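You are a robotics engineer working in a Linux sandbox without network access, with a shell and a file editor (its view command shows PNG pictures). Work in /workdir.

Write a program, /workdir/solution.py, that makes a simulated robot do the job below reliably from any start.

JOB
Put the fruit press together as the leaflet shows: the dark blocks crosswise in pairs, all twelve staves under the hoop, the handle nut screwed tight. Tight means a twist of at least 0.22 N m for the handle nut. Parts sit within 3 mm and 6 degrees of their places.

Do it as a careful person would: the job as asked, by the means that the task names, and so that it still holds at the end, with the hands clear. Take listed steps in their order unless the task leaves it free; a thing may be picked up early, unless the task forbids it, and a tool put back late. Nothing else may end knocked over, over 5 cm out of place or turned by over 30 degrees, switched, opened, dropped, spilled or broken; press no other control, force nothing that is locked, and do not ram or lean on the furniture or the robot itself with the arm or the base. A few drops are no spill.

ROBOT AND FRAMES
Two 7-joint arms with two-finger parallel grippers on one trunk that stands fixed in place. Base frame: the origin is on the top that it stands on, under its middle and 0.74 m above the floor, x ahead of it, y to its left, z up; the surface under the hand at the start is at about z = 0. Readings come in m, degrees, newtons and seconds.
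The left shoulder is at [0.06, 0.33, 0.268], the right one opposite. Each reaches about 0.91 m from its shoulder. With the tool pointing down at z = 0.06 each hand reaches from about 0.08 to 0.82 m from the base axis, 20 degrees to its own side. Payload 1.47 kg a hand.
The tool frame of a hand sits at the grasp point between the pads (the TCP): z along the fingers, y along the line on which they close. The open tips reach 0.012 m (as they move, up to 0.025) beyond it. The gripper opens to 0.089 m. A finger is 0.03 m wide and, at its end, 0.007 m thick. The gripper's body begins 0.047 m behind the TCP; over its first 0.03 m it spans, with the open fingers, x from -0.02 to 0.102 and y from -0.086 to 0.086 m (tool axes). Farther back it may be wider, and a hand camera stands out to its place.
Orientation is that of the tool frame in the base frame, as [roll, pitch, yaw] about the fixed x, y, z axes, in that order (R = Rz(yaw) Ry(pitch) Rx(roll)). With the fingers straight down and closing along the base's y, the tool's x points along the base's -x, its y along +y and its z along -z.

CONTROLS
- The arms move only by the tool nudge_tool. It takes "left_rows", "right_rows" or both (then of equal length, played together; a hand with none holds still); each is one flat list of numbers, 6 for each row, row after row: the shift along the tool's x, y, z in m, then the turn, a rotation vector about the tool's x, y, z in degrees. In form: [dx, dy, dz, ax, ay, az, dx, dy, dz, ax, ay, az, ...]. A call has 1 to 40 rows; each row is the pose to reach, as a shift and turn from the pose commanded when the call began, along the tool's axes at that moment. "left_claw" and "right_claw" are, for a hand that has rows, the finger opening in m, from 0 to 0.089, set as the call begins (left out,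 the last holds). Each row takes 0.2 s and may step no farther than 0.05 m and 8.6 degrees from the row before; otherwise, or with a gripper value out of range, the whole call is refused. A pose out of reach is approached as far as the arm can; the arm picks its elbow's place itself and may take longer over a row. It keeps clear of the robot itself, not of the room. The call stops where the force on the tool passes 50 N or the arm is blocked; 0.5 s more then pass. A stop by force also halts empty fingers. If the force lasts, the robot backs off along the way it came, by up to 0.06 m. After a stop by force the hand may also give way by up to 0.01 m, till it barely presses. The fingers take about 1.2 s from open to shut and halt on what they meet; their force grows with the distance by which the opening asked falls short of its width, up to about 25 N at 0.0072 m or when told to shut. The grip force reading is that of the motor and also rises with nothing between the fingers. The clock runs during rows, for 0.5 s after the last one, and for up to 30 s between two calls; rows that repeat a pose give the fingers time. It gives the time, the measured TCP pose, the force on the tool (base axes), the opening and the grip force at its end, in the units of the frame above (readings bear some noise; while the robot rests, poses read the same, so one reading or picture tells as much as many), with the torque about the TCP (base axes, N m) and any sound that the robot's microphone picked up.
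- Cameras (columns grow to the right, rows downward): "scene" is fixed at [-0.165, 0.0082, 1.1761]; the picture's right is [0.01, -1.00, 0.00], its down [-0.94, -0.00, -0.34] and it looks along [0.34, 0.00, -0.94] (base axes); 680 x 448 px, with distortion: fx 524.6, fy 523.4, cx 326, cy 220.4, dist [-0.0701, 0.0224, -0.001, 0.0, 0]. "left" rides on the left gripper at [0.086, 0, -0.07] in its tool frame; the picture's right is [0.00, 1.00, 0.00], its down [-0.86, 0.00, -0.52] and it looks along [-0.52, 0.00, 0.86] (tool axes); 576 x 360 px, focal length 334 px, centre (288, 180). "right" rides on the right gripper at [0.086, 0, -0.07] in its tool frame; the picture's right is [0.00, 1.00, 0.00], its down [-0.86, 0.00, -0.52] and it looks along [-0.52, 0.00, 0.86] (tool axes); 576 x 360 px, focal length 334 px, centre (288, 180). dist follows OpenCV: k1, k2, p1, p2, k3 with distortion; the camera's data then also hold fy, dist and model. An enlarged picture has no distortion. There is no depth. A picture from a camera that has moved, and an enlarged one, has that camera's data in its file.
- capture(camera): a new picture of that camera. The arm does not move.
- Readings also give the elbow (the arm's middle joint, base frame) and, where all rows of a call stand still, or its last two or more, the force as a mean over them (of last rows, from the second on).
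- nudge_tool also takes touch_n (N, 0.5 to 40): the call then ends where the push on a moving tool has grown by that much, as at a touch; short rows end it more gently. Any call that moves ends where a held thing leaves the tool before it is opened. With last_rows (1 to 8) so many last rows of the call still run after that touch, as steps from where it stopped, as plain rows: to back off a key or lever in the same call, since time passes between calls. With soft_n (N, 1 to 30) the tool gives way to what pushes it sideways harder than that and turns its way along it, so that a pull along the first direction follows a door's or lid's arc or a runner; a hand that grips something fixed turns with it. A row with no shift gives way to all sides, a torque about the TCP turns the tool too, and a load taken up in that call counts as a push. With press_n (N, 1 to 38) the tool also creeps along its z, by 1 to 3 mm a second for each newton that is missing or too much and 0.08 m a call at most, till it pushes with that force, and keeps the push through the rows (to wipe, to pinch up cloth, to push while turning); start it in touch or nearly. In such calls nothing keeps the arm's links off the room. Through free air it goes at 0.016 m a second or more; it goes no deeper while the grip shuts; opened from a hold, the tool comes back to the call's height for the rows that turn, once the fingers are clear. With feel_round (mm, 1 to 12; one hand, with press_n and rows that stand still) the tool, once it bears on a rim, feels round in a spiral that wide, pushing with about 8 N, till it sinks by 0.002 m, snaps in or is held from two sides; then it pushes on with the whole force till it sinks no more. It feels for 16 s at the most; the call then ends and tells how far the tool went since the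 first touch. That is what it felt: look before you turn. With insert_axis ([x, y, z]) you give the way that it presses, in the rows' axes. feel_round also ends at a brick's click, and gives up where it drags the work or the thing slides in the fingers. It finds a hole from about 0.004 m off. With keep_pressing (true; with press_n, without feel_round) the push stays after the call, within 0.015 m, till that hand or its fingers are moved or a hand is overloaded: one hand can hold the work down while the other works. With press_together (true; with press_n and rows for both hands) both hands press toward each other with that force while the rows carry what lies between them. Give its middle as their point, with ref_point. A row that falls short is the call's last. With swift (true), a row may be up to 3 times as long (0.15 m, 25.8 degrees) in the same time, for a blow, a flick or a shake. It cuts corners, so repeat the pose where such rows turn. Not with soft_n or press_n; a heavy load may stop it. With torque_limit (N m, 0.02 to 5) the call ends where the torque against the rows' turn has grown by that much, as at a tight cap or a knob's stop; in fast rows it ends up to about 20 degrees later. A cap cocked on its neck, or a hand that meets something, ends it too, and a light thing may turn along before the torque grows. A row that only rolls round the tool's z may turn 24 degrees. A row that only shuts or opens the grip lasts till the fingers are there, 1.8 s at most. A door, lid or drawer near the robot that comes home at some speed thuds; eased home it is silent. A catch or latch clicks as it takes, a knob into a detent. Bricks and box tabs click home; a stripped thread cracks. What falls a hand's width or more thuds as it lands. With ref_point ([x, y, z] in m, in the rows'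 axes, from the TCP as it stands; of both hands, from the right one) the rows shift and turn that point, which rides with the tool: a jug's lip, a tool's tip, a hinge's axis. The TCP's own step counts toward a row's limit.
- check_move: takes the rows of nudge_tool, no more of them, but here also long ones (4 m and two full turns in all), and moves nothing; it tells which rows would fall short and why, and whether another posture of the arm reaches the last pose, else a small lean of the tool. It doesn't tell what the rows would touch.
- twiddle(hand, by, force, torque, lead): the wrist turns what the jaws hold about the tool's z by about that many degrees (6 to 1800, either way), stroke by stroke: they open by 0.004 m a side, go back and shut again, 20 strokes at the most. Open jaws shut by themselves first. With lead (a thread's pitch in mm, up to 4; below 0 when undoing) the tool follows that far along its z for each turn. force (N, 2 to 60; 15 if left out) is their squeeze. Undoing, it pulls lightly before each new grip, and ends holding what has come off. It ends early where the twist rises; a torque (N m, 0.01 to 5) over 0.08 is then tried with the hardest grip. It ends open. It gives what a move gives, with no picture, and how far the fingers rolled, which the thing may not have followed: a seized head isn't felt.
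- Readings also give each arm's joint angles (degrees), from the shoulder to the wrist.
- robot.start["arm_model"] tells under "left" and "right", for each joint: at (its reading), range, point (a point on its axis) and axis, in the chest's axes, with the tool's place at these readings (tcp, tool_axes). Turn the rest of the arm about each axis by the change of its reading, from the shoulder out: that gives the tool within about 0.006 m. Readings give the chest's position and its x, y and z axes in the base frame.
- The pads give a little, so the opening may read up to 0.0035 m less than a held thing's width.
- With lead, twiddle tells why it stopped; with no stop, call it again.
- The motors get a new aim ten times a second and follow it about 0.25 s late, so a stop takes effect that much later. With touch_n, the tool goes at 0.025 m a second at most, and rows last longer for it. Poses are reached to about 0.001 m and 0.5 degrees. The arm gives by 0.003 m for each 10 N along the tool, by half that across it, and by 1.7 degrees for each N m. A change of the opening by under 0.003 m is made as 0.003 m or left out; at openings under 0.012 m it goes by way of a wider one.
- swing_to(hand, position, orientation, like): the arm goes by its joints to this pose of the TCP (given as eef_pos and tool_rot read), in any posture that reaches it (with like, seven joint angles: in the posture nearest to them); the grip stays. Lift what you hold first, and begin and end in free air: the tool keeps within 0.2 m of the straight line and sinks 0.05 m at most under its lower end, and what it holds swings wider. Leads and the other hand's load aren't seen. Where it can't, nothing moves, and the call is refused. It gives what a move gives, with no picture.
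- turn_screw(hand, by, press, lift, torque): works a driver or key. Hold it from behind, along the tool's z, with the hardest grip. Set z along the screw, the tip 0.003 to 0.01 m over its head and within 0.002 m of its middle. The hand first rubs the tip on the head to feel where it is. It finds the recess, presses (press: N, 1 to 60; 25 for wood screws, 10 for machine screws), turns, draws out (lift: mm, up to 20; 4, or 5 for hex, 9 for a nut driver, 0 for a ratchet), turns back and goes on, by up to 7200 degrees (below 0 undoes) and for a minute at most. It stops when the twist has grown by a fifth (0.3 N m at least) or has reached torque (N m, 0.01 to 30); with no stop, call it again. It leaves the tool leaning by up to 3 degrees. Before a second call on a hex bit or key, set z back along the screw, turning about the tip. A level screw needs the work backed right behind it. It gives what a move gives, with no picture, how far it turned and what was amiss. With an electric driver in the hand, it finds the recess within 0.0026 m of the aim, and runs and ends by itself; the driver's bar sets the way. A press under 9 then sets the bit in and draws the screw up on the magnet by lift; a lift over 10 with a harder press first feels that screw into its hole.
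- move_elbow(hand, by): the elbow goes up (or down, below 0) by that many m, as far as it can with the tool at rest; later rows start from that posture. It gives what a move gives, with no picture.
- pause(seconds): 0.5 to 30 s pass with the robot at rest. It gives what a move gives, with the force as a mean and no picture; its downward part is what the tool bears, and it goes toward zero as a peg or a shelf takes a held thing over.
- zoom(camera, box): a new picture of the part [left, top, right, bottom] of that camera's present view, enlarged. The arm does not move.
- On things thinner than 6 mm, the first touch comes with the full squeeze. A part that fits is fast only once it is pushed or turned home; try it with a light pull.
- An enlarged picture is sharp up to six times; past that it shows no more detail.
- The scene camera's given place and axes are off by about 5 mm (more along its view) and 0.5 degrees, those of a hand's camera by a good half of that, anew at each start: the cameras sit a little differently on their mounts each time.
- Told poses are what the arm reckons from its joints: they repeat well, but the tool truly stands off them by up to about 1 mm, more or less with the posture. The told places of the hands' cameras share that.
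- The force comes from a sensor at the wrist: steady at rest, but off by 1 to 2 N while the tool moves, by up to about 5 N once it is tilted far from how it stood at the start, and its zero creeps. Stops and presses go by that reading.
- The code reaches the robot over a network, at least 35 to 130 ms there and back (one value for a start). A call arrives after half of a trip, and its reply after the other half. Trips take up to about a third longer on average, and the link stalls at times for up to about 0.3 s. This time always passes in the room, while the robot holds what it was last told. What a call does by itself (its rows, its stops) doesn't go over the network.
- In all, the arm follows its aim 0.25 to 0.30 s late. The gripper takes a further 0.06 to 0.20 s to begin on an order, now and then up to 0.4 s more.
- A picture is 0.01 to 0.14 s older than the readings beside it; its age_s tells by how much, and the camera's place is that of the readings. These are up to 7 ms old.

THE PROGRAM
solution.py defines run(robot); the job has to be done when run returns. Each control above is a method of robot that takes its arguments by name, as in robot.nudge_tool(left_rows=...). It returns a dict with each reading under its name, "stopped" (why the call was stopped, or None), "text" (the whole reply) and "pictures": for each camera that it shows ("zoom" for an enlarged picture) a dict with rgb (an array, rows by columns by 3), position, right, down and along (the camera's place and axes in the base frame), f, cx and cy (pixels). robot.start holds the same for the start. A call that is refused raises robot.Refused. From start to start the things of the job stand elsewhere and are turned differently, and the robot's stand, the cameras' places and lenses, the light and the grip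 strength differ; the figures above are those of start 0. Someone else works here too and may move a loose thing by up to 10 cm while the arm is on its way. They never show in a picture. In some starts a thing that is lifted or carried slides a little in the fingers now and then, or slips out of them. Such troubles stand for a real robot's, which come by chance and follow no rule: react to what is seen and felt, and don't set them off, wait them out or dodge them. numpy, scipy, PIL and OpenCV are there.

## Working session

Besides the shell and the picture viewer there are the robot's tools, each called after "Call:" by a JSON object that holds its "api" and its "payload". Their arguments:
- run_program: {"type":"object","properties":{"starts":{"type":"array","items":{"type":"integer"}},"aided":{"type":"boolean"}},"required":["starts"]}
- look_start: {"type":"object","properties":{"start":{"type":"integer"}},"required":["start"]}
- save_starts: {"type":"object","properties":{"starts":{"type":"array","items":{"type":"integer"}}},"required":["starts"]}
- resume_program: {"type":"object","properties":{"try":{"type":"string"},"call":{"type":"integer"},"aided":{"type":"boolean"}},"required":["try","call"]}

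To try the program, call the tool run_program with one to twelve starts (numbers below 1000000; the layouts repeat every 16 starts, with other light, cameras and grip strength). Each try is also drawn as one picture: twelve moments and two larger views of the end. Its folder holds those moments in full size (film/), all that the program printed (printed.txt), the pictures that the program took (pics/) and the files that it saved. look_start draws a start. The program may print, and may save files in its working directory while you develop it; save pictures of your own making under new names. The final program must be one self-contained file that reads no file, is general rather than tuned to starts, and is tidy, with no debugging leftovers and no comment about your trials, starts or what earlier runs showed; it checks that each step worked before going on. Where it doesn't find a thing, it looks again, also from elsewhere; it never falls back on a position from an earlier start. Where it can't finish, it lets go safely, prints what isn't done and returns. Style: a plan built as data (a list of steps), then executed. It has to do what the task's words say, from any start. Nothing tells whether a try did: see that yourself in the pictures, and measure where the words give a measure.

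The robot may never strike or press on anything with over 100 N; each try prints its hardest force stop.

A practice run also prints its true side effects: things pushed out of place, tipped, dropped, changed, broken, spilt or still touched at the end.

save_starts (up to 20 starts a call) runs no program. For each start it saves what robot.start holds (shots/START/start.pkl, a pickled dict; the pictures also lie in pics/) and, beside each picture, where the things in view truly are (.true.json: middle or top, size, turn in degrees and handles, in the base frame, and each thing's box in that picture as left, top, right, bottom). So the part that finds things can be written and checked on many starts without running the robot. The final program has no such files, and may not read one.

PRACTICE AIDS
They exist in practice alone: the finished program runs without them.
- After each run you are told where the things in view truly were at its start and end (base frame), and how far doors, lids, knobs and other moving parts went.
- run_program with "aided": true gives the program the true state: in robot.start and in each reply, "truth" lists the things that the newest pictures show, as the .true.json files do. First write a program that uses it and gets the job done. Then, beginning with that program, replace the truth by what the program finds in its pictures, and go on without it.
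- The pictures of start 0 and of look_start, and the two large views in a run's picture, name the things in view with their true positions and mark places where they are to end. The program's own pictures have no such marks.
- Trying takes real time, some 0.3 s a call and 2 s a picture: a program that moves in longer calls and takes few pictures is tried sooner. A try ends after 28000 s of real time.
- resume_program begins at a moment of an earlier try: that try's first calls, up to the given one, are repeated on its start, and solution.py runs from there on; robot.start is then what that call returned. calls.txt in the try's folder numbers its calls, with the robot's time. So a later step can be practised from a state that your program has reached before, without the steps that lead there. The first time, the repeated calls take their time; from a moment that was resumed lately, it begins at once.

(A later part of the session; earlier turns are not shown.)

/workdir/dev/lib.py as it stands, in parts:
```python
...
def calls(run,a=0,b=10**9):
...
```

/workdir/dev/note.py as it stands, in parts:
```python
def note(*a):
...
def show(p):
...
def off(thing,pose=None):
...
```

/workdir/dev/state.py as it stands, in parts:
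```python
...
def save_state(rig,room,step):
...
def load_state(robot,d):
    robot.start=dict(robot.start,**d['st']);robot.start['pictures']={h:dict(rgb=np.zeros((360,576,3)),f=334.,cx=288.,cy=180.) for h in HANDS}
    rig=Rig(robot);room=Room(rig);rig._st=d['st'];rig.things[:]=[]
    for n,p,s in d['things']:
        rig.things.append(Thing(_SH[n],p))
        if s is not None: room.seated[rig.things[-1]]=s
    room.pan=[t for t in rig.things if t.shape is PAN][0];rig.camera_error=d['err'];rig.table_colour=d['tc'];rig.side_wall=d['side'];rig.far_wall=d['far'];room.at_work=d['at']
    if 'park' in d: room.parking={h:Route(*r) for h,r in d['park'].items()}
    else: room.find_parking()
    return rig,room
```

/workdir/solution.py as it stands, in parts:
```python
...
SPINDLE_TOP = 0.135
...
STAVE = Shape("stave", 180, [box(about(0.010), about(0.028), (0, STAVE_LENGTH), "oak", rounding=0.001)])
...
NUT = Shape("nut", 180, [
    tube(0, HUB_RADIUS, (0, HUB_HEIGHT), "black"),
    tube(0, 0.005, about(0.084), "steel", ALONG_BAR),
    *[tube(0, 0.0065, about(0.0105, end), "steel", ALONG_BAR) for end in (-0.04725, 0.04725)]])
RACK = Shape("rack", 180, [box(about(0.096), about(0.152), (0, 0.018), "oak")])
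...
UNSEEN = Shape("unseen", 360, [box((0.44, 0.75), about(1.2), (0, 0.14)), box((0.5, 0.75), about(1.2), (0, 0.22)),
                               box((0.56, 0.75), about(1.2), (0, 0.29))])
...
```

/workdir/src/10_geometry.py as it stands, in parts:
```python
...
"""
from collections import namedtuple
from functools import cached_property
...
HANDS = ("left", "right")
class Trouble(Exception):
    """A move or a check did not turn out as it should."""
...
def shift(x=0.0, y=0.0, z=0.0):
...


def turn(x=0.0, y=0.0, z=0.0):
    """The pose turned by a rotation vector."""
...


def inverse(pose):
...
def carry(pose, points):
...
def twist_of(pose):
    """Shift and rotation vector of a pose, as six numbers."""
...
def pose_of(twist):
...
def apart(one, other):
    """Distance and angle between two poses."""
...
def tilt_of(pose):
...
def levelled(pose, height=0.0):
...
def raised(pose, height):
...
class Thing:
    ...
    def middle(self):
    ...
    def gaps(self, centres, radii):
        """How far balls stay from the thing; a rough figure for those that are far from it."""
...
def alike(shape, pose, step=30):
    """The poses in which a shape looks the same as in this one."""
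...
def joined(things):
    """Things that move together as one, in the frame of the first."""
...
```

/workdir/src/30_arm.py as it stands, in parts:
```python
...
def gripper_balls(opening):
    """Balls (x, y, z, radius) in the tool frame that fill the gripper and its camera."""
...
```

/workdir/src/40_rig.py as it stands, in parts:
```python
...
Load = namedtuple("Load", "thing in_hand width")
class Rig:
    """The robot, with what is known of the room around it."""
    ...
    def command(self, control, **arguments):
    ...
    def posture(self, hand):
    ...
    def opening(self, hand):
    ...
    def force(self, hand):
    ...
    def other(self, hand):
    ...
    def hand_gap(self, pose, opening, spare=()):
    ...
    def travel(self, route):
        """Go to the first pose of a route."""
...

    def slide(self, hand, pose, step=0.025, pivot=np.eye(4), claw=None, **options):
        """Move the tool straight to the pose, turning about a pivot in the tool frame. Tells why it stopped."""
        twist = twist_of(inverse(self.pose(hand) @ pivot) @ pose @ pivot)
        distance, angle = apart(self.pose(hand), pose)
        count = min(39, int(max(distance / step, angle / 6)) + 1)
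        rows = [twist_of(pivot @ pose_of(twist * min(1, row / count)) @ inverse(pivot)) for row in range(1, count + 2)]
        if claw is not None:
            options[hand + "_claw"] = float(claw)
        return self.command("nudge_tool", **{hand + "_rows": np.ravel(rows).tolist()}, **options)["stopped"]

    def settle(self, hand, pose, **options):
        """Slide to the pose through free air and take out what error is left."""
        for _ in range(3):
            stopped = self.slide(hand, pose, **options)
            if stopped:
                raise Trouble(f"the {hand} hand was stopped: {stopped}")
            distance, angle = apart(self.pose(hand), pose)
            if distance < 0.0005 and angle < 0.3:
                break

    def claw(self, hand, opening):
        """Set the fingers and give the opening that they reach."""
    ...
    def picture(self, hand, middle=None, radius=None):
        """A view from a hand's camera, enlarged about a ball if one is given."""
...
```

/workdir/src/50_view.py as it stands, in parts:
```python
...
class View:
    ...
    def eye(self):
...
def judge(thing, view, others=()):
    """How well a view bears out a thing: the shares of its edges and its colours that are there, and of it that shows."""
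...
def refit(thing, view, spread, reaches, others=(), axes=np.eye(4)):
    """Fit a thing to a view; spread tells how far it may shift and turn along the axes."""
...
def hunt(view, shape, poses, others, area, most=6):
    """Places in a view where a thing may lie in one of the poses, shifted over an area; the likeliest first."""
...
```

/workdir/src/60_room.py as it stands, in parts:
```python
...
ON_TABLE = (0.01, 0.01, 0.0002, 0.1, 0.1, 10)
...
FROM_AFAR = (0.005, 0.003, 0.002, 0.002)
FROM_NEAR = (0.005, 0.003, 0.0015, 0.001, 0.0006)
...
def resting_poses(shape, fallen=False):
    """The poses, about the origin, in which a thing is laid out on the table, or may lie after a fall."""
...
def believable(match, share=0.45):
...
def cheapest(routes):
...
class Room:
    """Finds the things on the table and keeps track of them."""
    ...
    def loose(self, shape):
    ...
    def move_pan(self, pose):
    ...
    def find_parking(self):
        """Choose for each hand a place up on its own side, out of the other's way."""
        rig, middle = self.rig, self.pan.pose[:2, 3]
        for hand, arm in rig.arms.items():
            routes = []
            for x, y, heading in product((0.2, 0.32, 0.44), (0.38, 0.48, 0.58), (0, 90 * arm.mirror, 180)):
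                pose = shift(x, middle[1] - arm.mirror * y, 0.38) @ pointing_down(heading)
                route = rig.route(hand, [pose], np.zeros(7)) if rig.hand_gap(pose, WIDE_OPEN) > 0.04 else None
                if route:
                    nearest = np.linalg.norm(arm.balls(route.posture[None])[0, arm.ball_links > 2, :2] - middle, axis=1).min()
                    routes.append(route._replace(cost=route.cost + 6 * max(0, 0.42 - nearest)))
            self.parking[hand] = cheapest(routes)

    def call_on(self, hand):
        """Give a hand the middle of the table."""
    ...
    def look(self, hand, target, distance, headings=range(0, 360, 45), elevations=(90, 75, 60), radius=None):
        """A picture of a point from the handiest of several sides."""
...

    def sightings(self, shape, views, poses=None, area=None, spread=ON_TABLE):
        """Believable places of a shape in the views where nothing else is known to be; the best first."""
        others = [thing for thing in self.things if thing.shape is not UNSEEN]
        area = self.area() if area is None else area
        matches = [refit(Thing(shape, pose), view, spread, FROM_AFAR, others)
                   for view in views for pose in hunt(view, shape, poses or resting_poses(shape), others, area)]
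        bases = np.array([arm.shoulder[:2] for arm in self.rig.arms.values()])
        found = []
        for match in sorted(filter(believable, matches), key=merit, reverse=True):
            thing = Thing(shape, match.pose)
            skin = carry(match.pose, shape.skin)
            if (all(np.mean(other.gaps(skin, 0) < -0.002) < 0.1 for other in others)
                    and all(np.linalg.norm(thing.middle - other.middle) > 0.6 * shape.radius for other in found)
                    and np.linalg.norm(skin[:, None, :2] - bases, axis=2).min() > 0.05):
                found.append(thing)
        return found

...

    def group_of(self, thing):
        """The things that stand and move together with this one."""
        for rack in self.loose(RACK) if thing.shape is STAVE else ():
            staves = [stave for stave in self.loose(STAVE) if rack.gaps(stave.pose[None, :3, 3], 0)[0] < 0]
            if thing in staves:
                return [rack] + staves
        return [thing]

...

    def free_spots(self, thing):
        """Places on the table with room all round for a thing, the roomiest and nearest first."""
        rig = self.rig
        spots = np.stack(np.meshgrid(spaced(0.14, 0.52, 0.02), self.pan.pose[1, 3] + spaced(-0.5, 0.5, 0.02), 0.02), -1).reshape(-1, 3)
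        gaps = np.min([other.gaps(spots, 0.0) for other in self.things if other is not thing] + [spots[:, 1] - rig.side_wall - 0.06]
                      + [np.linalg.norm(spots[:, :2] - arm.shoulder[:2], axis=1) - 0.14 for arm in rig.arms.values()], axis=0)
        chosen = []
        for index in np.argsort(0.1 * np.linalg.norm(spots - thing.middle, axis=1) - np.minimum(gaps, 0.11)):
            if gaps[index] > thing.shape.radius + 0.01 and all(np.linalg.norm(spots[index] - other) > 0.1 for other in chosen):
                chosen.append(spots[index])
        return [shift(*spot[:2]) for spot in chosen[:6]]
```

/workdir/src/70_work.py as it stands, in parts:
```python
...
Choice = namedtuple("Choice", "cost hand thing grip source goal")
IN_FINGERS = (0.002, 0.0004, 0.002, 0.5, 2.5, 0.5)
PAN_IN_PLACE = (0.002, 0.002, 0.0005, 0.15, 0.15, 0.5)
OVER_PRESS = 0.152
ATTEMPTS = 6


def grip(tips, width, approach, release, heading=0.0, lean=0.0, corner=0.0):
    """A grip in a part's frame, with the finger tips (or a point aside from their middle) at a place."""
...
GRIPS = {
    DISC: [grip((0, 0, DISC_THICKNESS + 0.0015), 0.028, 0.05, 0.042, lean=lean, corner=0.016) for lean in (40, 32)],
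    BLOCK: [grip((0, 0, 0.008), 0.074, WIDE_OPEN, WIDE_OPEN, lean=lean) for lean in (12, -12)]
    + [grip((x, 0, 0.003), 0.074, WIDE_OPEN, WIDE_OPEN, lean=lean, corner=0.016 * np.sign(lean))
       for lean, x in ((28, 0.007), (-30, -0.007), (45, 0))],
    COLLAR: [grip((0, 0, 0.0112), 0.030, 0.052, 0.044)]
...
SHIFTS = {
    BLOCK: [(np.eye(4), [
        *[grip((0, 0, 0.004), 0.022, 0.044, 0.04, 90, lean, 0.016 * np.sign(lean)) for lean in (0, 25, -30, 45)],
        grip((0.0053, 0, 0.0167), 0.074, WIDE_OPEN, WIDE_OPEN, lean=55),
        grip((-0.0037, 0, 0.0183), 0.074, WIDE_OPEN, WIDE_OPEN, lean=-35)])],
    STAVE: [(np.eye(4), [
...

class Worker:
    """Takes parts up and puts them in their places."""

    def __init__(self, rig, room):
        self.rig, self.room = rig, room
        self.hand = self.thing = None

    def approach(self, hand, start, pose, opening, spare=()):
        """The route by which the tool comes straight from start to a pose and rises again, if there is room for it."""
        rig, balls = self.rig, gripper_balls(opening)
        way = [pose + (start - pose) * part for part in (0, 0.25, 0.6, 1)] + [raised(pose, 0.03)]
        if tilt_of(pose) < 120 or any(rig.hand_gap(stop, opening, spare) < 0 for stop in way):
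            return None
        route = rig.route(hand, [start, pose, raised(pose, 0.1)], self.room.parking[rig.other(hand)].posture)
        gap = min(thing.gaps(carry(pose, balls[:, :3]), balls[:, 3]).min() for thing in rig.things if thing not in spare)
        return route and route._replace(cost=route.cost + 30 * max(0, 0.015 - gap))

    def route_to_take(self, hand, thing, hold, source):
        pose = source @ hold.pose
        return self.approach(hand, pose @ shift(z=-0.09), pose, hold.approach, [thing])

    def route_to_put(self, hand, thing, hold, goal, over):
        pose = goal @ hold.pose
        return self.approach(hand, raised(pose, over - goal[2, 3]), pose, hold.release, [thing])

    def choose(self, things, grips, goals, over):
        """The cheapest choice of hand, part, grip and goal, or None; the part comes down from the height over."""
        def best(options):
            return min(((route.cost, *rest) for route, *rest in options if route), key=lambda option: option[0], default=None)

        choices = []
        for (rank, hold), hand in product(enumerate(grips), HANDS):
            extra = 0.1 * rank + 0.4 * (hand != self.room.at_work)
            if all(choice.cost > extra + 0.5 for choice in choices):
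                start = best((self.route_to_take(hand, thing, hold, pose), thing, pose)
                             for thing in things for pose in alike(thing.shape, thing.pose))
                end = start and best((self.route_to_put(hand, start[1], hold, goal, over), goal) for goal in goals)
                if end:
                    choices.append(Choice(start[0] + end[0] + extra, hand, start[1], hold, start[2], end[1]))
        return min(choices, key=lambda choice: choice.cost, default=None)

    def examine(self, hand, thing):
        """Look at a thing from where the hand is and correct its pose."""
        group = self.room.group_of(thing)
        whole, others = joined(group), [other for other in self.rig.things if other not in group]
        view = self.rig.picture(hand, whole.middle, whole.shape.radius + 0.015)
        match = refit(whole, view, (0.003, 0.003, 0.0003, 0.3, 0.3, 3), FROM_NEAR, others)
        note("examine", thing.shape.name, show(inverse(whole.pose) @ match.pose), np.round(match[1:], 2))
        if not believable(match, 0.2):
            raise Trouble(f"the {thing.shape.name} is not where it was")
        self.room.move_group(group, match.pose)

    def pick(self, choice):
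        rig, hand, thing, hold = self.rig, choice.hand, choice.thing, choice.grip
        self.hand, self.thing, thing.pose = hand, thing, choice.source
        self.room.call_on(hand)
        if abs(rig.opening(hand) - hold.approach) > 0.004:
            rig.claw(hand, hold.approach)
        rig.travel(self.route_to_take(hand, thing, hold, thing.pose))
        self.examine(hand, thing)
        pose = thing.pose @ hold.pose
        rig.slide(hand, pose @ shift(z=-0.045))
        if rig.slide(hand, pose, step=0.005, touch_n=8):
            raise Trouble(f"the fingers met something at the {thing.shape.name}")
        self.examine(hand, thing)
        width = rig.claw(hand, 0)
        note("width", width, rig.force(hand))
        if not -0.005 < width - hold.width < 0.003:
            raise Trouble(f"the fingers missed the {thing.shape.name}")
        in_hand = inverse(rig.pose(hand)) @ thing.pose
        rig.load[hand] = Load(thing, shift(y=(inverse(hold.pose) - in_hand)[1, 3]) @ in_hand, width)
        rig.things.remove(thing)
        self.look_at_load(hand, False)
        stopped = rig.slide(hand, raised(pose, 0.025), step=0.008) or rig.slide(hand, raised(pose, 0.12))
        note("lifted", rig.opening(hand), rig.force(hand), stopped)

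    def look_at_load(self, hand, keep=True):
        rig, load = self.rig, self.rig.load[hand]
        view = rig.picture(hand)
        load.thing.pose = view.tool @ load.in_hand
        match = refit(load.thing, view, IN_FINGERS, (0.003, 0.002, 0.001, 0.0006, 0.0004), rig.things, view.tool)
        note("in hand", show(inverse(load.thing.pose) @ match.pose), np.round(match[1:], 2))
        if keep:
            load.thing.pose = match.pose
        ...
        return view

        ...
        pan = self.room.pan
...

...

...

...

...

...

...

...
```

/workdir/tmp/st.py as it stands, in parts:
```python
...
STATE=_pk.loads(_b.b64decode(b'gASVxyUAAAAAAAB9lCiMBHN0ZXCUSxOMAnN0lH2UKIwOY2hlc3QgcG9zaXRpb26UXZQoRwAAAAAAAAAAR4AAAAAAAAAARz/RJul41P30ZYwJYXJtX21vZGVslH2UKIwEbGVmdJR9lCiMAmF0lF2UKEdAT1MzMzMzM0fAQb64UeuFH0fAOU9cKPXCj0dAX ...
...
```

```bash
cd /workdir; python3 - <<'E'
p='src/70_work.py';s=open(p).read()
head=s[:s.index('class Worker:')]
head=head.replace('''IN_FINGERS = (0.002, 0.0004, 0.002, 0.5, 2.5, 0.5)
PAN_IN_PLACE = (0.002, 0.002, 0.0005, 0.15, 0.15, 0.5)
OVER_PRESS = 0.152
ATTEMPTS = 6
''','''IN_FINGERS = np.array((0.002, 0.0004, 0.002, 0.5, 2.5, 0.5))
PAN_IN_PLACE = (0.002, 0.002, 0.0005, 0.15, 0.15, 0.5)
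ON_SEAT = (0.002, 0.002, 0.0015, 0.5, 0.5, 2)
OVER_PRESS = 0.152
OVER_TABLE = 0.12
ATTEMPTS = 8
TIGHT = 0.3
''')
body='''class Worker:
    """Takes parts up and puts them in their places."""

    def __init__(self, robot):
        self.rig = Rig(robot)
        self.room = Room(self.rig)
        self.choice = None
        self.setbacks = Counter()

    def approach(self, hand, start, pose, opening, spare=()):
        """The route by which the tool comes straight from start to a pose and rises again, if there is room for it."""
        rig, balls = self.rig, gripper_balls(opening)
        way = [pose + (start - pose) * part for part in (0, 0.25, 0.6, 1)] + [raised(pose, 0.03)]
        if tilt_of(pose) < 120 or any(rig.hand_gap(stop, opening, spare) < 0 for stop in way):
            return None
        route = rig.route(hand, [start, pose, raised(pose, 0.1)], self.room.parking[rig.other(hand)].posture)
        gap = min(thing.gaps(carry(pose, balls[:, :3]), balls[:, 3]).min() for thing in rig.things if thing not in spare)
        return route and route._replace(cost=route.cost + 30 * max(0, 0.015 - gap))

    def route_to_take(self, hand, thing, hold, source):
        pose = source @ hold.pose
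        return self.approach(hand, pose @ shift(z=-0.09), pose, hold.approach, [thing])

    def route_to_put(self, hand, thing, hold, goal, over):
        pose = goal @ hold.pose
        return self.approach(hand, raised(pose, over - goal[2, 3]), pose, hold.release, [thing])

    def choose(self, things, grips, goals, over):
        """The cheapest choice of hand, part, grip and goal, or None; the part comes down from the height over."""
        def best(options):
            return min(((route.cost + extra, *rest) for route, extra, *rest in options if route),
                       key=lambda option: option[0], default=None)

        choices = []
        for (rank, hold), hand in product(enumerate(grips), HANDS):
            extra = 0.1 * rank + 0.4 * (hand != self.room.at_work)
            if all(choice.cost > extra + 0.5 for choice in choices):
                start = best((self.route_to_take(hand, thing, hold, pose), self.setbacks[hand, thing, id(hold)], thing, pose)
                             for thing in things for pose in alike(thing.shape, thing.pose))
                end = start and best((self.route_to_put(hand, start[1], hold, goal, over), 0, goal) for goal in goals)
                if end:
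                    choices.append(Choice(start[0] + end[0] + extra, hand, start[1], hold, start[2], end[1]))
        return min(choices, key=lambda choice: choice.cost, default=None)

    def examine(self, hand, thing, spread=(0.003, 0.003, 0.0003, 0.3, 0.3, 3)):
        """Look at a thing from where the hand is and correct its pose."""
        group = self.room.group_of(thing)
        whole, others = joined(group), [other for other in self.rig.things if other not in group]
        view = self.rig.picture(hand, whole.middle, whole.shape.radius + 0.015)
        match = refit(whole, view, spread, FROM_NEAR, others)
        note("examine", thing.shape.name, show(inverse(whole.pose) @ match.pose), np.round(match[1:], 2))
        if not believable(match, 0.2):
            raise Trouble(f"the {thing.shape.name} is not where it was")
        self.room.move_group(group, match.pose)

    def close_on(self, hand, thing, hold):
        width = self.rig.claw(hand, 0)
        if not -0.005 < width - hold.width < 0.003:
            raise Trouble(f"the fingers missed the {thing.shape.name}")
        return width

    def pick(self, choice):
        rig, hand, thing, hold = self.rig, choice.hand, choice.thing, choice.grip
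        self.choice, thing.pose = choice, choice.source
        self.room.call_on(hand)
        if abs(rig.opening(hand) - hold.approach) > 0.004:
            rig.claw(hand, hold.approach)
        rig.travel(self.route_to_take(hand, thing, hold, thing.pose))
        self.examine(hand, thing)
        pose = thing.pose @ hold.pose
        rig.glide(hand, pose @ shift(z=-0.045))
        rig.glide(hand, pose, step=0.005, touch_n=8)
        self.examine(hand, thing)
        width = self.close_on(hand, thing, hold)
        in_hand = inverse(rig.pose(hand)) @ thing.pose
        rig.load[hand] = Load(thing, shift(y=(inverse(hold.pose) - in_hand)[1, 3]) @ in_hand, width)
        rig.things.remove(thing)
        rig.glide(hand, raised(pose, 0.025), step=0.008)
        rig.glide(hand, raised(pose, 0.12))

    def look_at_load(self, hand):
        """See how the held part sits in the fingers. It counts as having slid only if that fits the picture better."""
        rig, load = self.rig, self.rig.load[hand]
        view = rig.picture(hand)

        def fit(slid, spread):
            thing = Thing(load.thing.shape, view.tool @ slid @ load.in_hand)
            return refit(thing, view, spread, (0.003, 0.002, 0.001, 0.0006, 0.0004), rig.things, view.tool)

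        def better(one, other):
            return other if other.edges > one.edges + 0.06 else one

        match = better(fit(np.eye(4), IN_FINGERS / 4), fit(np.eye(4), IN_FINGERS))
        if match.edges < 0.8:
            slides = product((-0.006, 0, 0.006), (-0.006, 0, 0.006, 0.012), (-12, 0, 12))
            match = better(match, max((fit(shift(x, 0, z) @ turn(y=angle), IN_FINGERS) for x, z, angle in slides), key=merit))
        note("in hand", show(inverse(view.tool @ load.in_hand) @ match.pose), np.round(match[1:], 2), off(load.thing, match.pose))
        load.thing.pose = match.pose
        rig.load[hand] = load._replace(in_hand=inverse(view.tool) @ match.pose)
        return view

    def pan_in(self, view, others=()):
        """The pan's pose as this view has it, or None if it doesn't show there."""
        pan = self.room.pan
        match = refit(pan, view, PAN_IN_PLACE, (0.003, 0.002, 0.001, 0.001), self.rig.things + list(others))
        note("pan", show(inverse(pan.pose) @ match.pose), np.round(match[1:], 2))
        if believable(match, 0.04):
            self.room.move_pan(levelled(match.pose))
            return match.pose
        return None

    def aim(self, choice, seat):
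        """From over the press, the tool pose at which the held part is on its seat."""
        rig, room, hand, thing = self.rig, self.room, choice.hand, choice.thing
        for _ in range(2):
            route = self.route_to_put(hand, thing, choice.grip, room.pan.pose @ seat, OVER_PRESS)
            rig.travel(route)
            if thing.shape is NUT:
                rig.glide(hand, route.poses[0] @ BESIDE_SPINDLE)
            pan = self.pan_in(self.look_at_load(hand), [thing])
            if pan is not None:
                return pan @ seat
            room.seek(hand, room.pan)
        raise Trouble("the pan does not show")

    def lower(self, hand, goal):
        """Let the held part down to a pose, pushing gently, and tell how far it stays above it."""
        rig = self.rig
        pose = goal @ inverse(rig.load[hand].in_hand)
        for step, push in ((0.004, 5), (0.002, 8), (0.002, 10)):
            rig.slide(hand, raised(pose, -0.005), step=step, touch_n=push)
            short = rig.pose(hand)[2, 3] - pose[2, 3]
            note("lower", show(inverse(goal) @ rig.pose(hand) @ rig.load[hand].in_hand), rig.force(hand))
            if short < 0.003:
                break
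        return short

    def let_go(self, hand, opening):
        rig, load = self.rig, self.rig.load[hand]
        load.thing.pose, rig.load[hand] = rig.pose(hand) @ load.in_hand, None
        rig.things.append(load.thing)
        rig.claw(hand, opening)

    def rise(self, hand, height=0.17):
        """Go straight up till the whole gripper is at least that high."""
        rig = self.rig
        lowest = carry(rig.pose(hand), gripper_balls(rig.opening(hand))[:, :3])[:, 2].min()
        if lowest < height:
            rig.slide(hand, raised(rig.pose(hand), height - lowest))

    def set_down(self, choice):
        """Put the held part on the table or in its rack. The nut is let down from its rim by drawing the fingers aside."""
        rig, hand, hold, goal = self.rig, choice.hand, choice.grip, choice.goal
        rig.travel(self.route_to_put(hand, choice.thing, hold, goal, OVER_TABLE))
        self.look_at_load(hand)
        rig.settle(hand, raised(goal @ inverse(rig.load[hand].in_hand), 0.02))
        self.lower(hand, goal)
        self.let_go(hand, hold.release)
        choice.thing.pose = goal
        if choice.thing.shape is NUT and 5 < tilt_of(goal) < 30:
            choice.thing.pose = levelled(goal)
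            rig.slide(hand, shift(*levelled(goal)[:3, :3] @ (-0.016, 0, 0.002)) @ rig.pose(hand), step=0.002)
        rig.slide(hand, rig.pose(hand) @ shift(z=-0.04), step=0.01)
        self.rise(hand)

    def shift_part(self, things):
        """Bring one of the things to a free spot and, if that can be done, upright."""
        shape = things[0].shape
        for rest, grips in SHIFTS.get(shape, []) + [(np.eye(4), GRIPS[shape])]:
            for thing in things:
                for spot in self.room.free_spots(thing):
                    choice = self.choose([thing], grips, [spot @ turn(z=angle) @ rest for angle in range(0, 360, 45)], OVER_TABLE)
                    if choice:
                        note("== shift", shape.name, choice.hand, round(choice.cost, 2), [hold is choice.grip for hold in grips].index(True))
                        self.pick(choice)
                        return self.set_down(choice)
        raise Trouble(f"no hand can get at the {shape.name}")

    def insert(self, choice, seat, mouth):
        """Put the held part on its seat in the press; it first meets something at the height mouth."""
        rig, hand, thing = self.rig, choice.hand, choice.thing
        for allowed in (0.004, 0.004, 0.006):
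            goal = self.aim(choice, seat)
            in_hand = rig.load[hand].in_hand
            rig.settle(hand, raised(goal, OVER_PRESS - 0.005 - seat[2, 3]) @ inverse(in_hand))
            rig.settle(hand, raised(goal, mouth + 0.008 - seat[2, 3]) @ inverse(in_hand))
            self.look_at_load(hand)
            rig.settle(hand, raised(goal, mouth + 0.005 - seat[2, 3]) @ inverse(rig.load[hand].in_hand))
            if self.lower(hand, goal) < allowed:
                self.let_go(hand, choice.grip.release)
                thing.pose = self.room.pan.pose @ seat
                return self.rise(hand)
            rig.glide(hand, raised(rig.pose(hand), OVER_PRESS - (rig.pose(hand) @ rig.load[hand].in_hand)[2, 3]))
        raise Trouble(f"the {thing.shape.name} does not go down to its seat")

    def check_seat(self, hand, thing, seat):
        """Make sure that a part lies on its seat, with a closer look if the first leaves a doubt."""
        rig, room = self.rig, self.room
        for closer in (False, True):
            view = room.look(hand, thing.middle, 0.26, elevations=(65, 80), radius=0.11) if closer else rig.picture(hand)
            pan = self.pan_in(view)
            goal = (room.pan.pose if pan is None else pan) @ seat
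            match = refit(Thing(thing.shape, goal), view, ON_SEAT, FROM_NEAR, [other for other in rig.things if other is not thing])
            miss = twist_of(inverse(goal) @ match.pose)
            note("placed", show(pose_of(miss)), np.round(match[1:], 2), off(thing, goal))
            if believable(match, 0.15) and np.linalg.norm(miss[:3]) < 0.002 + 0.0004 * closer and np.linalg.norm(miss[3:]) < 4:
                thing.pose, room.seated[thing] = room.pan.pose @ seat, seat
                return
        thing.pose = match.pose if believable(match, 0.15) else thing.pose
        raise Trouble(f"the {thing.shape.name} is off its seat")

    def free_hand(self):
        """Put back what the hand still holds, and get it out from among the things."""
        rig, choice = self.rig, self.choice
        hand = choice.hand
        if rig.load[hand]:
            self.rise(hand)
            self.set_down(choice._replace(goal=choice.source))
        elif rig.opening(hand) < choice.grip.release - 0.004:
            rig.claw(hand, choice.grip.release)
        self.rise(hand)

    def persist(self, work, *arguments):
        """Do a piece of work till it tells that it is done; after trouble, find the part again first."""
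        lost, last = False, "it took too many moves"
        for _ in range(ATTEMPTS):
            try:
                if lost:
                    self.free_hand()
                    self.room.seek(self.choice.hand, self.choice.thing, [self.choice.source, self.choice.goal])
                    lost = False
                if work(*arguments):
                    return
            except Trouble as trouble:
                note("TROUBLE", trouble)
                lost, last = self.choice is not None, trouble
                if lost:
                    self.setbacks[self.choice.hand, self.choice.thing, id(self.choice.grip)] += 0.4
        raise Trouble(last)

    def try_to_fit(self, shape, seats, mouth):
        room = self.room
        taken = [seat[:3, 3] for thing, seat in room.seated.items() if thing.shape is shape]
        free = [seat for seat in seats if all(np.linalg.norm(seat[:3, 3] - place) > 0.005 for place in taken)]
        goals = [room.pan.pose @ seat @ turn(z=angle) for seat in free
                 for angle in range(0, 360, 30 if shape is NUT else shape.period or 30)]
        things = [thing for thing in room.loose(shape) if room.in_pan(thing)] or room.loose(shape)
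        self.choice = None
        choice = self.choose(things, GRIPS[shape], goals, OVER_PRESS)
        if choice is None:
            self.shift_part(things)
            return False
        note("==", shape.name, choice.hand, round(choice.cost, 2), [hold is choice.grip for hold in GRIPS[shape]].index(True))
        seat = inverse(room.pan.pose) @ choice.goal
        self.pick(choice)
        self.insert(choice, seat, mouth)
        self.check_seat(choice.hand, choice.thing, seat)
        return True

    def fit(self, shape, seats, mouth):
        """Put one part of a shape on a free one of the seats."""
        self.persist(self.try_to_fit, shape, seats, mouth)

'''
open(p,'w').write(head.replace("OVER_PRESS = 0.152\n","BESIDE_SPINDLE = shift(-0.035, 0.02)\nOVER_PRESS = 0.152\n")+body)

p='src/10_geometry.py';s=open(p).read()
s=s.replace("from collections import namedtuple","from collections import Counter, namedtuple");open(p,'w').write(s)

p='src/40_rig.py';s=open(p).read()
s=s.replace('''    def settle(self, hand, pose, **options):
        """Slide to the pose through free air and take out what error is left."""
        for _ in range(3):
            stopped = self.slide(hand, pose, **options)
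            if stopped:
                raise Trouble(f"the {hand} hand was stopped: {stopped}")
            distance, angle = apart(self.pose(hand), pose)
''','''    def glide(self, hand, pose, **options):
        """Slide where nothing should be in the way."""
        stopped = self.slide(hand, pose, **options)
        if stopped:
            raise Trouble(f"the {hand} hand met something: {stopped}")

    def settle(self, hand, pose):
        """Glide to the pose and take out what error is left."""
        for _ in range(3):
            self.glide(hand, pose)
            distance, angle = apart(self.pose(hand), pose)
''')
s=s.replace('''    def slide(self, hand, pose, step=0.025, pivot=np.eye(4), claw=None, **options):
        """Move the tool straight to the pose, turning about a pivot in the tool frame. Tells why it stopped."""
        twist = twist_of(inverse(self.pose(hand) @ pivot) @ pose @ pivot)
        distance, angle = apart(self.pose(hand), pose)
        count = min(39, int(max(distance / step, angle / 6)) + 1)
        rows = [twist_of(pivot @ pose_of(twist * min(1, row / count)) @ inverse(pivot)) for row in range(1, count + 2)]
        if claw is not None:
            options[hand + "_claw"] = float(claw)
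        return''','''    def slide(self, hand, pose, step=0.025, **options):
        """Move the tool straight to the pose, and tell why it stopped, if it did."""
        twist = twist_of(inverse(self.pose(hand)) @ pose)
        distance, angle = apart(self.pose(hand), pose)
        count = min(39, int(max(distance / step, angle / 6)) + 1)
        rows = [twist * min(1, row / count) for row in range(1, count + 2)]
        return''')
open(p,'w').write(s)

p='src/60_room.py';s=open(p).read()
a=s.index("    def group_of(self, thing):");b=s.index("    def free_spots(self")
s=s[:a]+'''    def in_pan(self, thing):
        return np.linalg.norm(thing.middle[:2] - self.pan.pose[:2, 3]) < 0.11

    def group_of(self, thing):
        """The things that stand and move together with this one."""
        if thing is self.pan:
            return [thing, *self.seated]
        for rack in self.loose(RACK) if thing.shape is STAVE else ():
            staves = [stave for stave in self.loose(STAVE) if rack.gaps(stave.pose[None, :3, 3], 0)[0] < 0]
            if thing in staves:
                return [rack] + staves
        return [thing]

    def move_group(self, group, pose):
        change = pose @ inverse(group[0].pose)
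        for member in group:
            member.pose = change @ member.pose

    def search(self, hand, group, guesses=()):
        """Look about for things that stand together, and give the view that shows them."""
        whole = joined(group)
        spot = whole.middle * (1, 1, 0)
        for distance, headings in ((0.32, range(0, 360, 45)), (0.45, (0, 45, -45)), (0.45, (180, 135, -135)),
                                   (0.4, (90, 45, 135)), (0.4, (-90, -45, -135))):
            try:
                view = self.look(hand, spot, distance, headings)
            except Trouble:
                continue
            found = self.sightings(whole.shape, [view], resting_poses(whole.shape, True), spot[:2] + [[-0.25], [0.25]],
                                   guesses=guesses, ignored=group)
            note("seek", whole.shape.name, [show(one.pose) for one in found], off(group[0]))
            if found:
                self.move_group(group, found[0].pose)
                return view
        raise Trouble(f"could not find the {whole.shape.name} again")

    def seek(self, hand, thing, guesses=()):
        """Find a thing again that was moved or has fallen, first of all at the poses in guesses."""
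        if thing not in self.things:
            self.things.append(thing)
        group = self.group_of(thing)
        if len(group) > 1:
            view = self.search(hand, group)
            if thing is self.pan or believable(judge(thing, view, self.things), 0.2):
                return
        self.search(hand, [thing], guesses)

'''+s[b:]
s=s.replace('''    def sightings(self, shape, views, poses=None, area=None, spread=ON_TABLE):
        """Believable places of a shape in the views where nothing else is known to be; the best first."""
        others = [thing for thing in self.things if thing.shape is not UNSEEN]
        area = self.area() if area is None else area
        matches = [refit(Thing(shape, pose), view, spread, FROM_AFAR, others)
                   for view in views for pose in hunt(view, shape, poses or resting_poses(shape), others, area)]
''','''    def sightings(self, shape, views, poses=None, area=None, spread=ON_TABLE, guesses=(), ignored=()):
        """Believable places of a shape in the views where nothing else is known to be; the best first."""
        others = [thing for thing in self.things if thing.shape is not UNSEEN and thing not in ignored]
        area = self.area() if area is None else area
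        matches = [refit(Thing(shape, pose), view, spread, FROM_AFAR, others)
                   for view in views for pose in [*guesses, *hunt(view, shape, poses or resting_poses(shape), others, area)]]
''')
s=s.replace('''            self.parking[hand] = cheapest(routes)
''','''            if not routes:
                raise Trouble(f"there is no room to park the {hand} arm")
            self.parking[hand] = cheapest(routes)
''')
open(p,'w').write(s)

p='dev/state.py';s=open(p).read()
s=s.replace("rig=Rig(robot);room=Room(rig);","w=Worker(robot);rig=w.rig;room=w.room;").replace("    return rig,room","    return w")
open(p,'w').write(s)
E
cat > dev/p_x.py <<'E'
def run(robot):
    w=load_state(robot,STATE);rig,room=w.rig,w.room
    w.fit(NUT,[shift(z=THREAD_START)],SPINDLE_TOP);save_state(rig,room,21)
    h=w.choice.hand;nut=w.choice.thing;hold=grip((0,0,0.018),.030,.046,.044,heading=90)
    def rep(tag,r=None):
        r=r or rig.command('pause',seconds=.5)
        note(tag,show(inverse(room.pan.pose)@rig.pose(h)@inverse(hold.pose)),r[h+'_contact_force'],r[h+'_torque'][2],r[h+'_opening'],rig.posture(h)[6],(r['stopped'] or '')[:160])
        return r
    for k in range(14):
        rs=[(rig.route(h,[raised(p@hold.pose,.035)]+[p@hold.pose@turn(z=a) for a in range(0,181,45)]),p) for p in alike(NUT,nut.pose)]
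        r,nut.pose=min([x for x in rs if x[0]],key=lambda x:x[0].cost)
        rig.travel(r);w.examine(h,nut,ON_SEAT);pose=levelled(nut.pose,nut.pose[2,3])@hold.pose
        rig.glide(h,pose,step=.005,touch_n=8);w.close_on(h,nut,hold);rep('shut',rig.state);ih=inverse(rig.pose(h))@nut.pose
        r=rep('turn',rig.command('nudge_tool',**{h+'_rows':np.ravel([[0,0,0,0,0,a] for a in [0]+list(range(0,181,6))+[180]]).tolist()},press_n=4,torque_limit=.3,**({'soft_n':2} if k in(1,2,3,4) else {})))
        nut.pose=rig.pose(h)@ih
        if r['stopped']:
            rep('rest')
            for j in range(3): rep('more',rig.command('nudge_tool',**{h+'_rows':np.ravel([[0,0,0,0,0,a] for a in (.5,1,1,1)]).tolist()}))
            break
        rig.claw(h,hold.release);rig.glide(h,raised(rig.pose(h),.035))
    rig.claw(h,hold.release);rig.glide(h,raised(rig.pose(h),.035));w.examine(h,nut,ON_SEAT);w.rise(h)
    for hd in (0,90):
        v=room.look(h,nut.middle,.2,(hd,hd+30,hd-30),(45,55),.08);w.pan_in(v);note(show(inverse(room.pan.pose)@refit(nut,v,ON_SEAT,FROM_NEAR,rig.things).pose))
E
dev/resume.sh runs/017_start39/state_20_535.pkl src/[1-7]* dev/note.py dev/state.py dev/p_x.py dev/rec.py; tail -3 runs/017_start39/calls.txt; sed -n 570,580p runs/017_start39/calls.txt | cut -c1-150; head -3 runs/017_start39/calls.txt | cut -c1-200
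```

```text
563 787.0 s capture
564 788.4 s nudge_tool
565 789.5 s pause
1 3.1 s swing_to
2 3.2 s capture
3 4.7 s swing_to
```

```bash
cd /workdir; sed -n 528,540p runs/017_start39/calls.txt | cut -c1-150; python3 - <<'E'
import sys;sys.path.insert(0,'/workdir/dev')
from lib import *
calls('runs/017_start39',34,43)
E
```

```text
528 736.4 s nudge_tool
529 738.4 s nudge_tool
530 739.6 s nudge_tool
531 739.7 s capture
532 742.3 s nudge_tool
533 742.4 s capture
534 744.0 s nudge_tool
535 746.0 s nudge_tool
536 749.6 s swing_to
537 749.7 s zoom
538 750.9 s nudge_tool
539 753.7 s nudge_tool
540 753.8 s capture
34 nudge r {'touch_n': 3} [0.4431, -0.2764, 0.0288] [179.7, 32.5, -0.1] F [-0.2, 0.1, -2.5] w 0.0307 738.4 stopped in row 7 (right hand): the force on the tool changed by as much as was asked; the commanded pose now lies on the row's line, as far along as the tool got
35 nudge r {'right_claw': 0.044} [0.4433, -0.2764, 0.0289] [179.7, 32.4, -0.1] F [0.3, 0.1, -0.4] w 0.0432 739.6 
36 capture r
37 nudge r  [0.459, -0.2765, 0.0312] [179.7, 32.5, -0.1] F [-0.1, -0.1, -0.2] w 0.0437 742.3 
38 capture r
39 nudge r  [0.4806, -0.2767, 0.0648] [179.7, 32.5, -0.1] F [0.1, 0.2, -0.1] w 0.0437 744.0 
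40 nudge r  [0.4798, -0.2765, 0.194] [179.7, 32.5, -0.1] F [-0.2, -0.1, -0.1] w 0.0437 746.0 
41 swing r  [0.4241, -0.2768, 0.1265] [179.9, 0.1, 90.2] F [0.2, -0.6, -0.5] w 0.0432 749.6 
42 zoom r
43 nudge r  [0.4228, -0.275, 0.0821] [179.9, 0.1, 90.1] F [-0.1, -0.5, -0.8] w 0.0432 750.9 
```

Call:
{"api": "resume_program", "payload": {"try": "017_start39", "call": 535, "aided": true}}

```text
start 39: the program ran to its end; ended at 1044 s after 150 calls; force stops 0; side effects: none; picture: runs/018_start39/film.png
truly, at the start (base frame, m): press pan middle [0.29, 0.138, 0.068], turned 179.0 degrees; oak stave middle [0.442, 0.302, 0.056], turned 0.0 degrees; oak stave middle [0.442, 0.252, 0.056], turned 0.0 degrees; oak stave middle [0.442, 0.202, 0.056], turned 0.0 degrees; oak stave middle [0.498, 0.302, 0.056], turned 0.0 degrees; oak stave middle [0.498, 0.252, 0.056], turned 0.0 degrees; oak stave middle [0.498, 0.202, 0.056], turned 0.0 degrees; oak stave middle [0.467, -0.031, 0.056], turned -9.0 degrees; oak stave middle [0.459, -0.081, 0.056], turned -9.0 degrees; oak stave middle [0.452, -0.13, 0.056], turned -9.0 degrees; oak stave middle [0.522, -0.04, 0.056], turned -9.0 degrees; oak stave middle [0.515, -0.089, 0.056], turned -9.0 degrees; oak stave middle [0.507, -0.139, 0.056], turned -9.0 degrees; dark press block middle [0.17, 0.339, 0.013], turned -76.0 degrees; dark press block middle [0.373, 0.386, 0.013], turned 27.0 degrees; dark press block middle [0.196, 0.477, 0.013], turned 113.0 degrees
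truly, at the end (base frame, m): press pan middle [0.29, 0.138, 0.068], turned 179.0 degrees; oak stave middle [0.324, 0.204, 0.08], turned 59.0 degrees; oak stave middle [0.348, 0.179, 0.08], turned 29.0 degrees; oak stave middle [0.348, 0.112, 0.08], turned -30.0 degrees; oak stave middle [0.289, 0.079, 0.08], turned -90.0 degrees; oak stave middle [0.357, 0.146, 0.08], turned -1.0 degrees; oak stave middle [0.323, 0.088, 0.08], turned -61.0 degrees; oak stave middle [0.256, 0.089, 0.08], turned 60.0 degrees; oak stave middle [0.232, 0.114, 0.08], turned 29.0 degrees; oak stave middle [0.223, 0.147, 0.08], turned 180.0 degrees; oak stave middle [0.291, 0.213, 0.08], turned 89.0 degrees; oak stave middle [0.233, 0.18, 0.08], turned -30.0 degrees; oak stave middle [0.258, 0.204, 0.08], turned 120.0 degrees; dark press block middle [0.262, 0.147, 0.085], turned -91.0 degrees; dark press block middle [0.289, 0.117, 0.059], turned 179.0 degrees; dark press block middle [0.319, 0.146, 0.085], turned 90.0 degrees
.7 
[624] turn (-1.5 -0.4 121.3 | -0.2 0.3 -115.8) [-0.1, 1.1, 2.6] 0.02 0.0312 11.5 
[630] examine nut (1.1 -0.5 0.4 | -0.2 0.5 1.0) [0.84 0.87 1.  ]
[632] shut (-1.5 -0.4 122.1 | 0.3 0.3 65.3) [-0.6, 2.0, -0.8] 0.0 0.0312 -153.2 
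[633] turn (-0.0 -0.9 120.6 | 0.0 0.2 -114.8) [-3.0, -3.8, 4.4] 0.03 0.0312 10.2 
[639] examine nut (0.9 -1.2 0.1 | -0.4 0.4 1.0) [0.88 0.8  1.  ]
[641] shut (0.1 -1.2 120.8 | 0.2 0.4 66.3) [-2.4, 0.7, -0.5] 0.01 0.0312 -153.3 
[642] turn (-1.5 -0.2 119.5 | -0.6 0.5 -113.8) [-1.2, 0.5, 3.2] 0.02 0.0312 9.4 
[648] examine nut (0.4 0.1 -0.3 | 0.1 0.4 0.3) [0.81 0.86 1.  ]
[650] shut (-2.3 -0.3 119.1 | 0.2 0.1 66.1) [0.6, 0.7, 0.8] -0.03 0.0312 -154.0 
[651] turn (0.2 -1.1 117.4 | 0.2 -0.3 -114.0) [-2.6, -5.2, 2.9] -0.01 0.0312 9.4 
[657] examine nut (1.1 -1.2 1.9 | -0.2 0.4 2.5) [0.88 0.82 1.  ]
[659] shut (0.5 -1.3 118.8 | -0.3 0.1 69.0) [-2.5, 0.7, -0.5] 0.01 0.0312 -155.4 
[660] turn (-1.6 -0.3 117.0 | -0.6 0.4 -111.1) [-1.9, 1.4, 4.8] 0.01 0.0312 7.1 
[666] examine nut (-1.4 0.1 1.2 | -0.0 0.3 1.6) [0.9  0.91 1.  ]
[668] shut (-1.1 -0.3 118.5 | 0.3 -0.2 -110.0) [-2.4, 0.4, -0.5] 0.03 0.0312 -8.7 
[669] turn (0.4 -0.9 116.9 | -0.5 -0.4 70.3) [-6.1, -5.5, 4.8] 0.02 0.0312 166.3 
[675] examine nut (-1.2 1.5 -1.4 | -0.3 -0.2 1.0) [0.81 0.97 0.94]
[677] shut (2.3 -1.5 115.9 | 0.0 -0.3 -108.2) [-2.1, -0.1, -0.6] -0.03 0.0312 -9.8 
[678] turn (-0.1 -2.4 114.4 | -0.5 0.2 -164.7) [-0.9, 1.0, -1.0] -0.02 0.0295 45.8 stopped in row 12 (right hand): the torque grew by the amount asked; the commanded pose is now the measured one
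[679] rest (-0.0 -2.3 114.4 | -0.3 0.2 -164.7) [0.1, 0.0, -0.7] -0.01 0.0295 45.8 
[680] more (-0.1 -2.3 114.5 | -0.3 0.3 -165.1) [0.2, -0.1, -1.0] 0.16 0.0295 46.3 
[681] more (-0.2 -2.4 114.5 | -0.3 0.4 -166.1) [-0.1, 0.2, -0.7] 0.23 0.0295 47.3 
[682] more (-0.1 -2.3 114.5 | -0.2 0.4 -166.9) [0.0, -0.2, -0.4] 0.24 0.0295 48.2 
[685] examine nut (0.2 -1.0 2.3 | -0.1 0.0 1.6) [0.52 0.65 0.94]
Traceback (most recent call last):
  File "solution.py", line 1614, in run
    try: _run(REC)
         ~~~~^^^^^
  File "solution.py", line 1586, in run
    rig.claw(h,hold.release);rig.glide(h,raised(rig.pose(h),.035));w.examine(h,nut,ON_SEAT);w.rise(h)
                                                                   ~~~~~~~~~^^^^^^^^^^^^^^^
  File "solution.py", line 1326, in examine
    raise Trouble(f"the {thing.shape.name} is not where it was")
<run_path>.Trouble: the nut is not where it was

calls 150 real 708 cpu 10
```

```bash
cd /workdir; cut -c1-190 runs/018_start39/printed.txt | head -45; python3 - <<'E'
import sys;sys.path.insert(0,'/workdir/dev')
from lib import *
calls('runs/018_start39',140,150)
E
ls runs/018_start39/pics | tail -8; ls runs/018_start39/film
```

```text
[535] == nut right 0.42 0
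[537] examine nut (2.0 -0.8 0.0 | -0.2 0.0 -0.3) [0.75 0.91 1.  ]
[540] examine nut (0.1 -0.7 -0.3 | -0.0 -0.0 0.1) [0.92 0.88 0.8 ]
[548] in hand (-0.3 0.2 -0.2 | 0.3 -0.0 -0.0) [0.84 0.97 0.78] T?
[548] pan (-1.3 0.1 0.2 | -0.0 0.1 -0.1) [0.81 0.88 0.06]
[555] in hand (-0.2 0.2 -0.2 | 0.1 -0.0 -0.1) [0.8  0.98 0.7 ] T?
[559] lower (0.6 0.3 -1.1 | -0.3 -0.1 0.1) [ 0.   0.1 -2.8]
[562] pan (1.1 -0.7 -0.5 | -0.0 -0.0 -0.0) [0.71 0.81 0.09]
[562] placed (-0.0 -0.6 -0.6 | -0.4 0.0 0.5) [0.89 0.98 1.  ] T?
[566] examine nut (-0.4 -0.5 -0.2 | -0.2 0.4 0.3) [0.9  0.84 1.  ]
[568] shut (-0.0 -1.0 128.6 | -0.1 0.1 60.3) [-1.4, 0.3, -0.2] 0.0 0.0312 -159.9 
[569] turn (-1.3 -0.3 127.6 | -0.7 0.4 -119.6) [-1.1, 1.6, 4.0] 0.03 0.0312 10.7 
[575] examine nut (0.9 -0.9 -0.6 | -0.5 0.5 0.7) [0.89 0.85 1.  ]
[577] shut (-0.4 -1.1 127.6 | -0.0 -0.0 61.2) [-2.3, 0.6, -0.1] 0.01 0.0312 -160.8 
[578] turn (-0.9 -0.5 126.3 | -0.2 0.4 -118.9) [0.6, 1.1, 3.8] 0.03 0.0312 10.2 
[584] examine nut (1.6 -0.5 0.7 | -0.5 0.5 0.5) [0.89 0.85 1.  ]
[586] shut (-0.6 -0.6 126.7 | 0.2 0.0 61.8) [-2.2, 0.5, -0.2] -0.02 0.0312 -160.5 
[587] turn (-0.5 -0.7 125.2 | -0.1 0.2 -118.4) [-0.7, 0.5, 3.1] 0.03 0.0312 9.9 
[594] examine nut (1.2 -0.4 0.4 | -0.5 0.7 0.7) [0.88 0.86 1.  ]
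[596] shut (-0.6 -0.8 125.5 | 0.2 0.1 62.3) [-2.1, 0.9, -0.5] 0.01 0.0312 -150.7 
[597] turn (-0.9 -0.7 124.0 | -0.2 0.4 -117.6) [0.1, 0.0, 3.2] 0.03 0.0312 12.6 
[603] examine nut (1.5 -0.9 0.6 | -0.7 0.4 0.8) [0.89 0.82 1.  ]
[605] shut (0.3 -1.4 125.1 | 0.0 0.1 63.0) [-2.1, 0.7, -0.4] 0.01 0.0312 -151.1 
[606] turn (-1.7 -0.3 123.6 | -0.4 0.6 -116.8) [-0.1, -0.1, 5.2] 0.03 0.0312 12.1 
[612] examine nut (1.1 -0.6 0.3 | -0.4 0.6 1.2) [0.86 0.89 1.  ]
[614] shut (-0.5 -1.0 123.4 | 0.1 0.3 64.4) [-1.6, 0.3, -0.5] 0.0 0.0312 -152.6 
[615] turn (-0.9 -0.5 122.4 | 0.1 0.3 -115.5) [-2.6, -3.4, 4.8] 0.01 0.0312 10.9 
[621] examine nut (0.7 -0.4 0.0 | -0.4 0.7 0.0) [0.89 0.86 1.  ]
[623] shut (0.2 -1.3 122.4 | 0.2 0.0 64.4) [0.0, -1.3, -0.1] -0.01 0.0312 -151.7 
[624] turn (-1.5 -0.4 121.3 | -0.2 0.3 -115.8) [-0.1, 1.1, 2.6] 0.02 0.0312 11.5 
[630] examine nut (1.1 -0.5 0.4 | -0.2 0.5 1.0) [0.84 0.87 1.  ]
[632] shut (-1.5 -0.4 122.1 | 0.3 0.3 65.3) [-0.6, 2.0, -0.8] 0.0 0.0312 -153.2 
[633] turn (-0.0 -0.9 120.6 | 0.0 0.2 -114.8) [-3.0, -3.8, 4.4] 0.03 0.0312 10.2 
[639] examine nut (0.9 -1.2 0.1 | -0.4 0.4 1.0) [0.88 0.8  1.  ]
[641] shut (0.1 -1.2 120.8 | 0.2 0.4 66.3) [-2.4, 0.7, -0.5] 0.01 0.0312 -153.3 
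[642] turn (-1.5 -0.2 119.5 | -0.6 0.5 -113.8) [-1.2, 0.5, 3.2] 0.02 0.0312 9.4 
[648] examine nut (0.4 0.1 -0.3 | 0.1 0.4 0.3) [0.81 0.86 1.  ]
[650] shut (-2.3 -0.3 119.1 | 0.2 0.1 66.1) [0.6, 0.7, 0.8] -0.03 0.0312 -154.0 
[651] turn (0.2 -1.1 117.4 | 0.2 -0.3 -114.0) [-2.6, -5.2, 2.9] -0.01 0.0312 9.4 
[657] examine nut (1.1 -1.2 1.9 | -0.2 0.4 2.5) [0.88 0.82 1.  ]
[659] shut (0.5 -1.3 118.8 | -0.3 0.1 69.0) [-2.5, 0.7, -0.5] 0.01 0.0312 -155.4 
[660] turn (-1.6 -0.3 117.0 | -0.6 0.4 -111.1) [-1.9, 1.4, 4.8] 0.01 0.0312 7.1 
[666] examine nut (-1.4 0.1 1.2 | -0.0 0.3 1.6) [0.9  0.91 1.  ]
[668] shut (-1.1 -0.3 118.5 | 0.3 -0.2 -110.0) [-2.4, 0.4, -0.5] 0.03 0.0312 -8.7 
[669] turn (0.4 -0.9 116.9 | -0.5 -0.4 70.3) [-6.1, -5.5, 4.8] 0.02 0.0312 166.3 
140 capture r
141 nudge r {'touch_n': 8} [0.2904, 0.1425, 0.1582] [180.0, 0.2, 71.0] F [-0.1, -0.4, -0.7] w 0.0437 1031.7 
142 nudge r {'right_claw': 0.0} [0.2901, 0.1429, 0.1585] [-179.9, 0.2, 71.0] F [-2.1, -0.1, -0.6] w 0.0312 1033.1 
143 nudge r {'press_n': 4, 'torque_limit': 0.3} [0.2891, 0.145, 0.157] [-179.7, -0.2, 14.5] F [-0.9, 1.0, -1.0] w 0.0295 1036.5 stopped in row 12 (right hand): the torque grew by the amount asked; the commanded pose is now the measured one
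144 pause r {'seconds': 0.5} [0.2891, 0.145, 0.157] [-179.8, -0.2, 14.5] F [0.1, 0.0, -0.7] w 0.0295 1037.6 
145 nudge r  [0.2891, 0.1451, 0.1571] [-179.8, -0.2, 14.1] F [0.2, -0.1, -1.0] w 0.0295 1039.0 
146 nudge r  [0.289, 0.1451, 0.1571] [-179.8, -0.3, 13.1] F [-0.1, 0.2, -0.7] w 0.0295 1040.4 
147 nudge r  [0.289, 0.1451, 0.1571] [-179.9, -0.3, 12.3] F [0.0, -0.2, -0.4] w 0.0295 1041.8 
148 nudge r {'right_claw': 0.044} [0.289, 0.1451, 0.157] [-179.9, -0.3, 11.7] F [0.0, -0.4, -1.2] w 0.0444 1043.2 
149 nudge r  [0.289, 0.1447, 0.1923] [-179.9, -0.3, 11.7] F [0.2, -0.4, -1.1] w 0.0444 1044.4 
150 zoom r
711_zoom.json
711_zoom.png
721_zoom.json
721_zoom.png
730_right.json
730_right.png
740_zoom.json
740_zoom.png
00_686s.png
01_722s.png
02_722s.png
03_762s.png
04_806s.png
05_849s.png
06_849s.png
07_900s.png
08_949s.png
09_1001s.png
10_1001s.png
11_1044s.png
```

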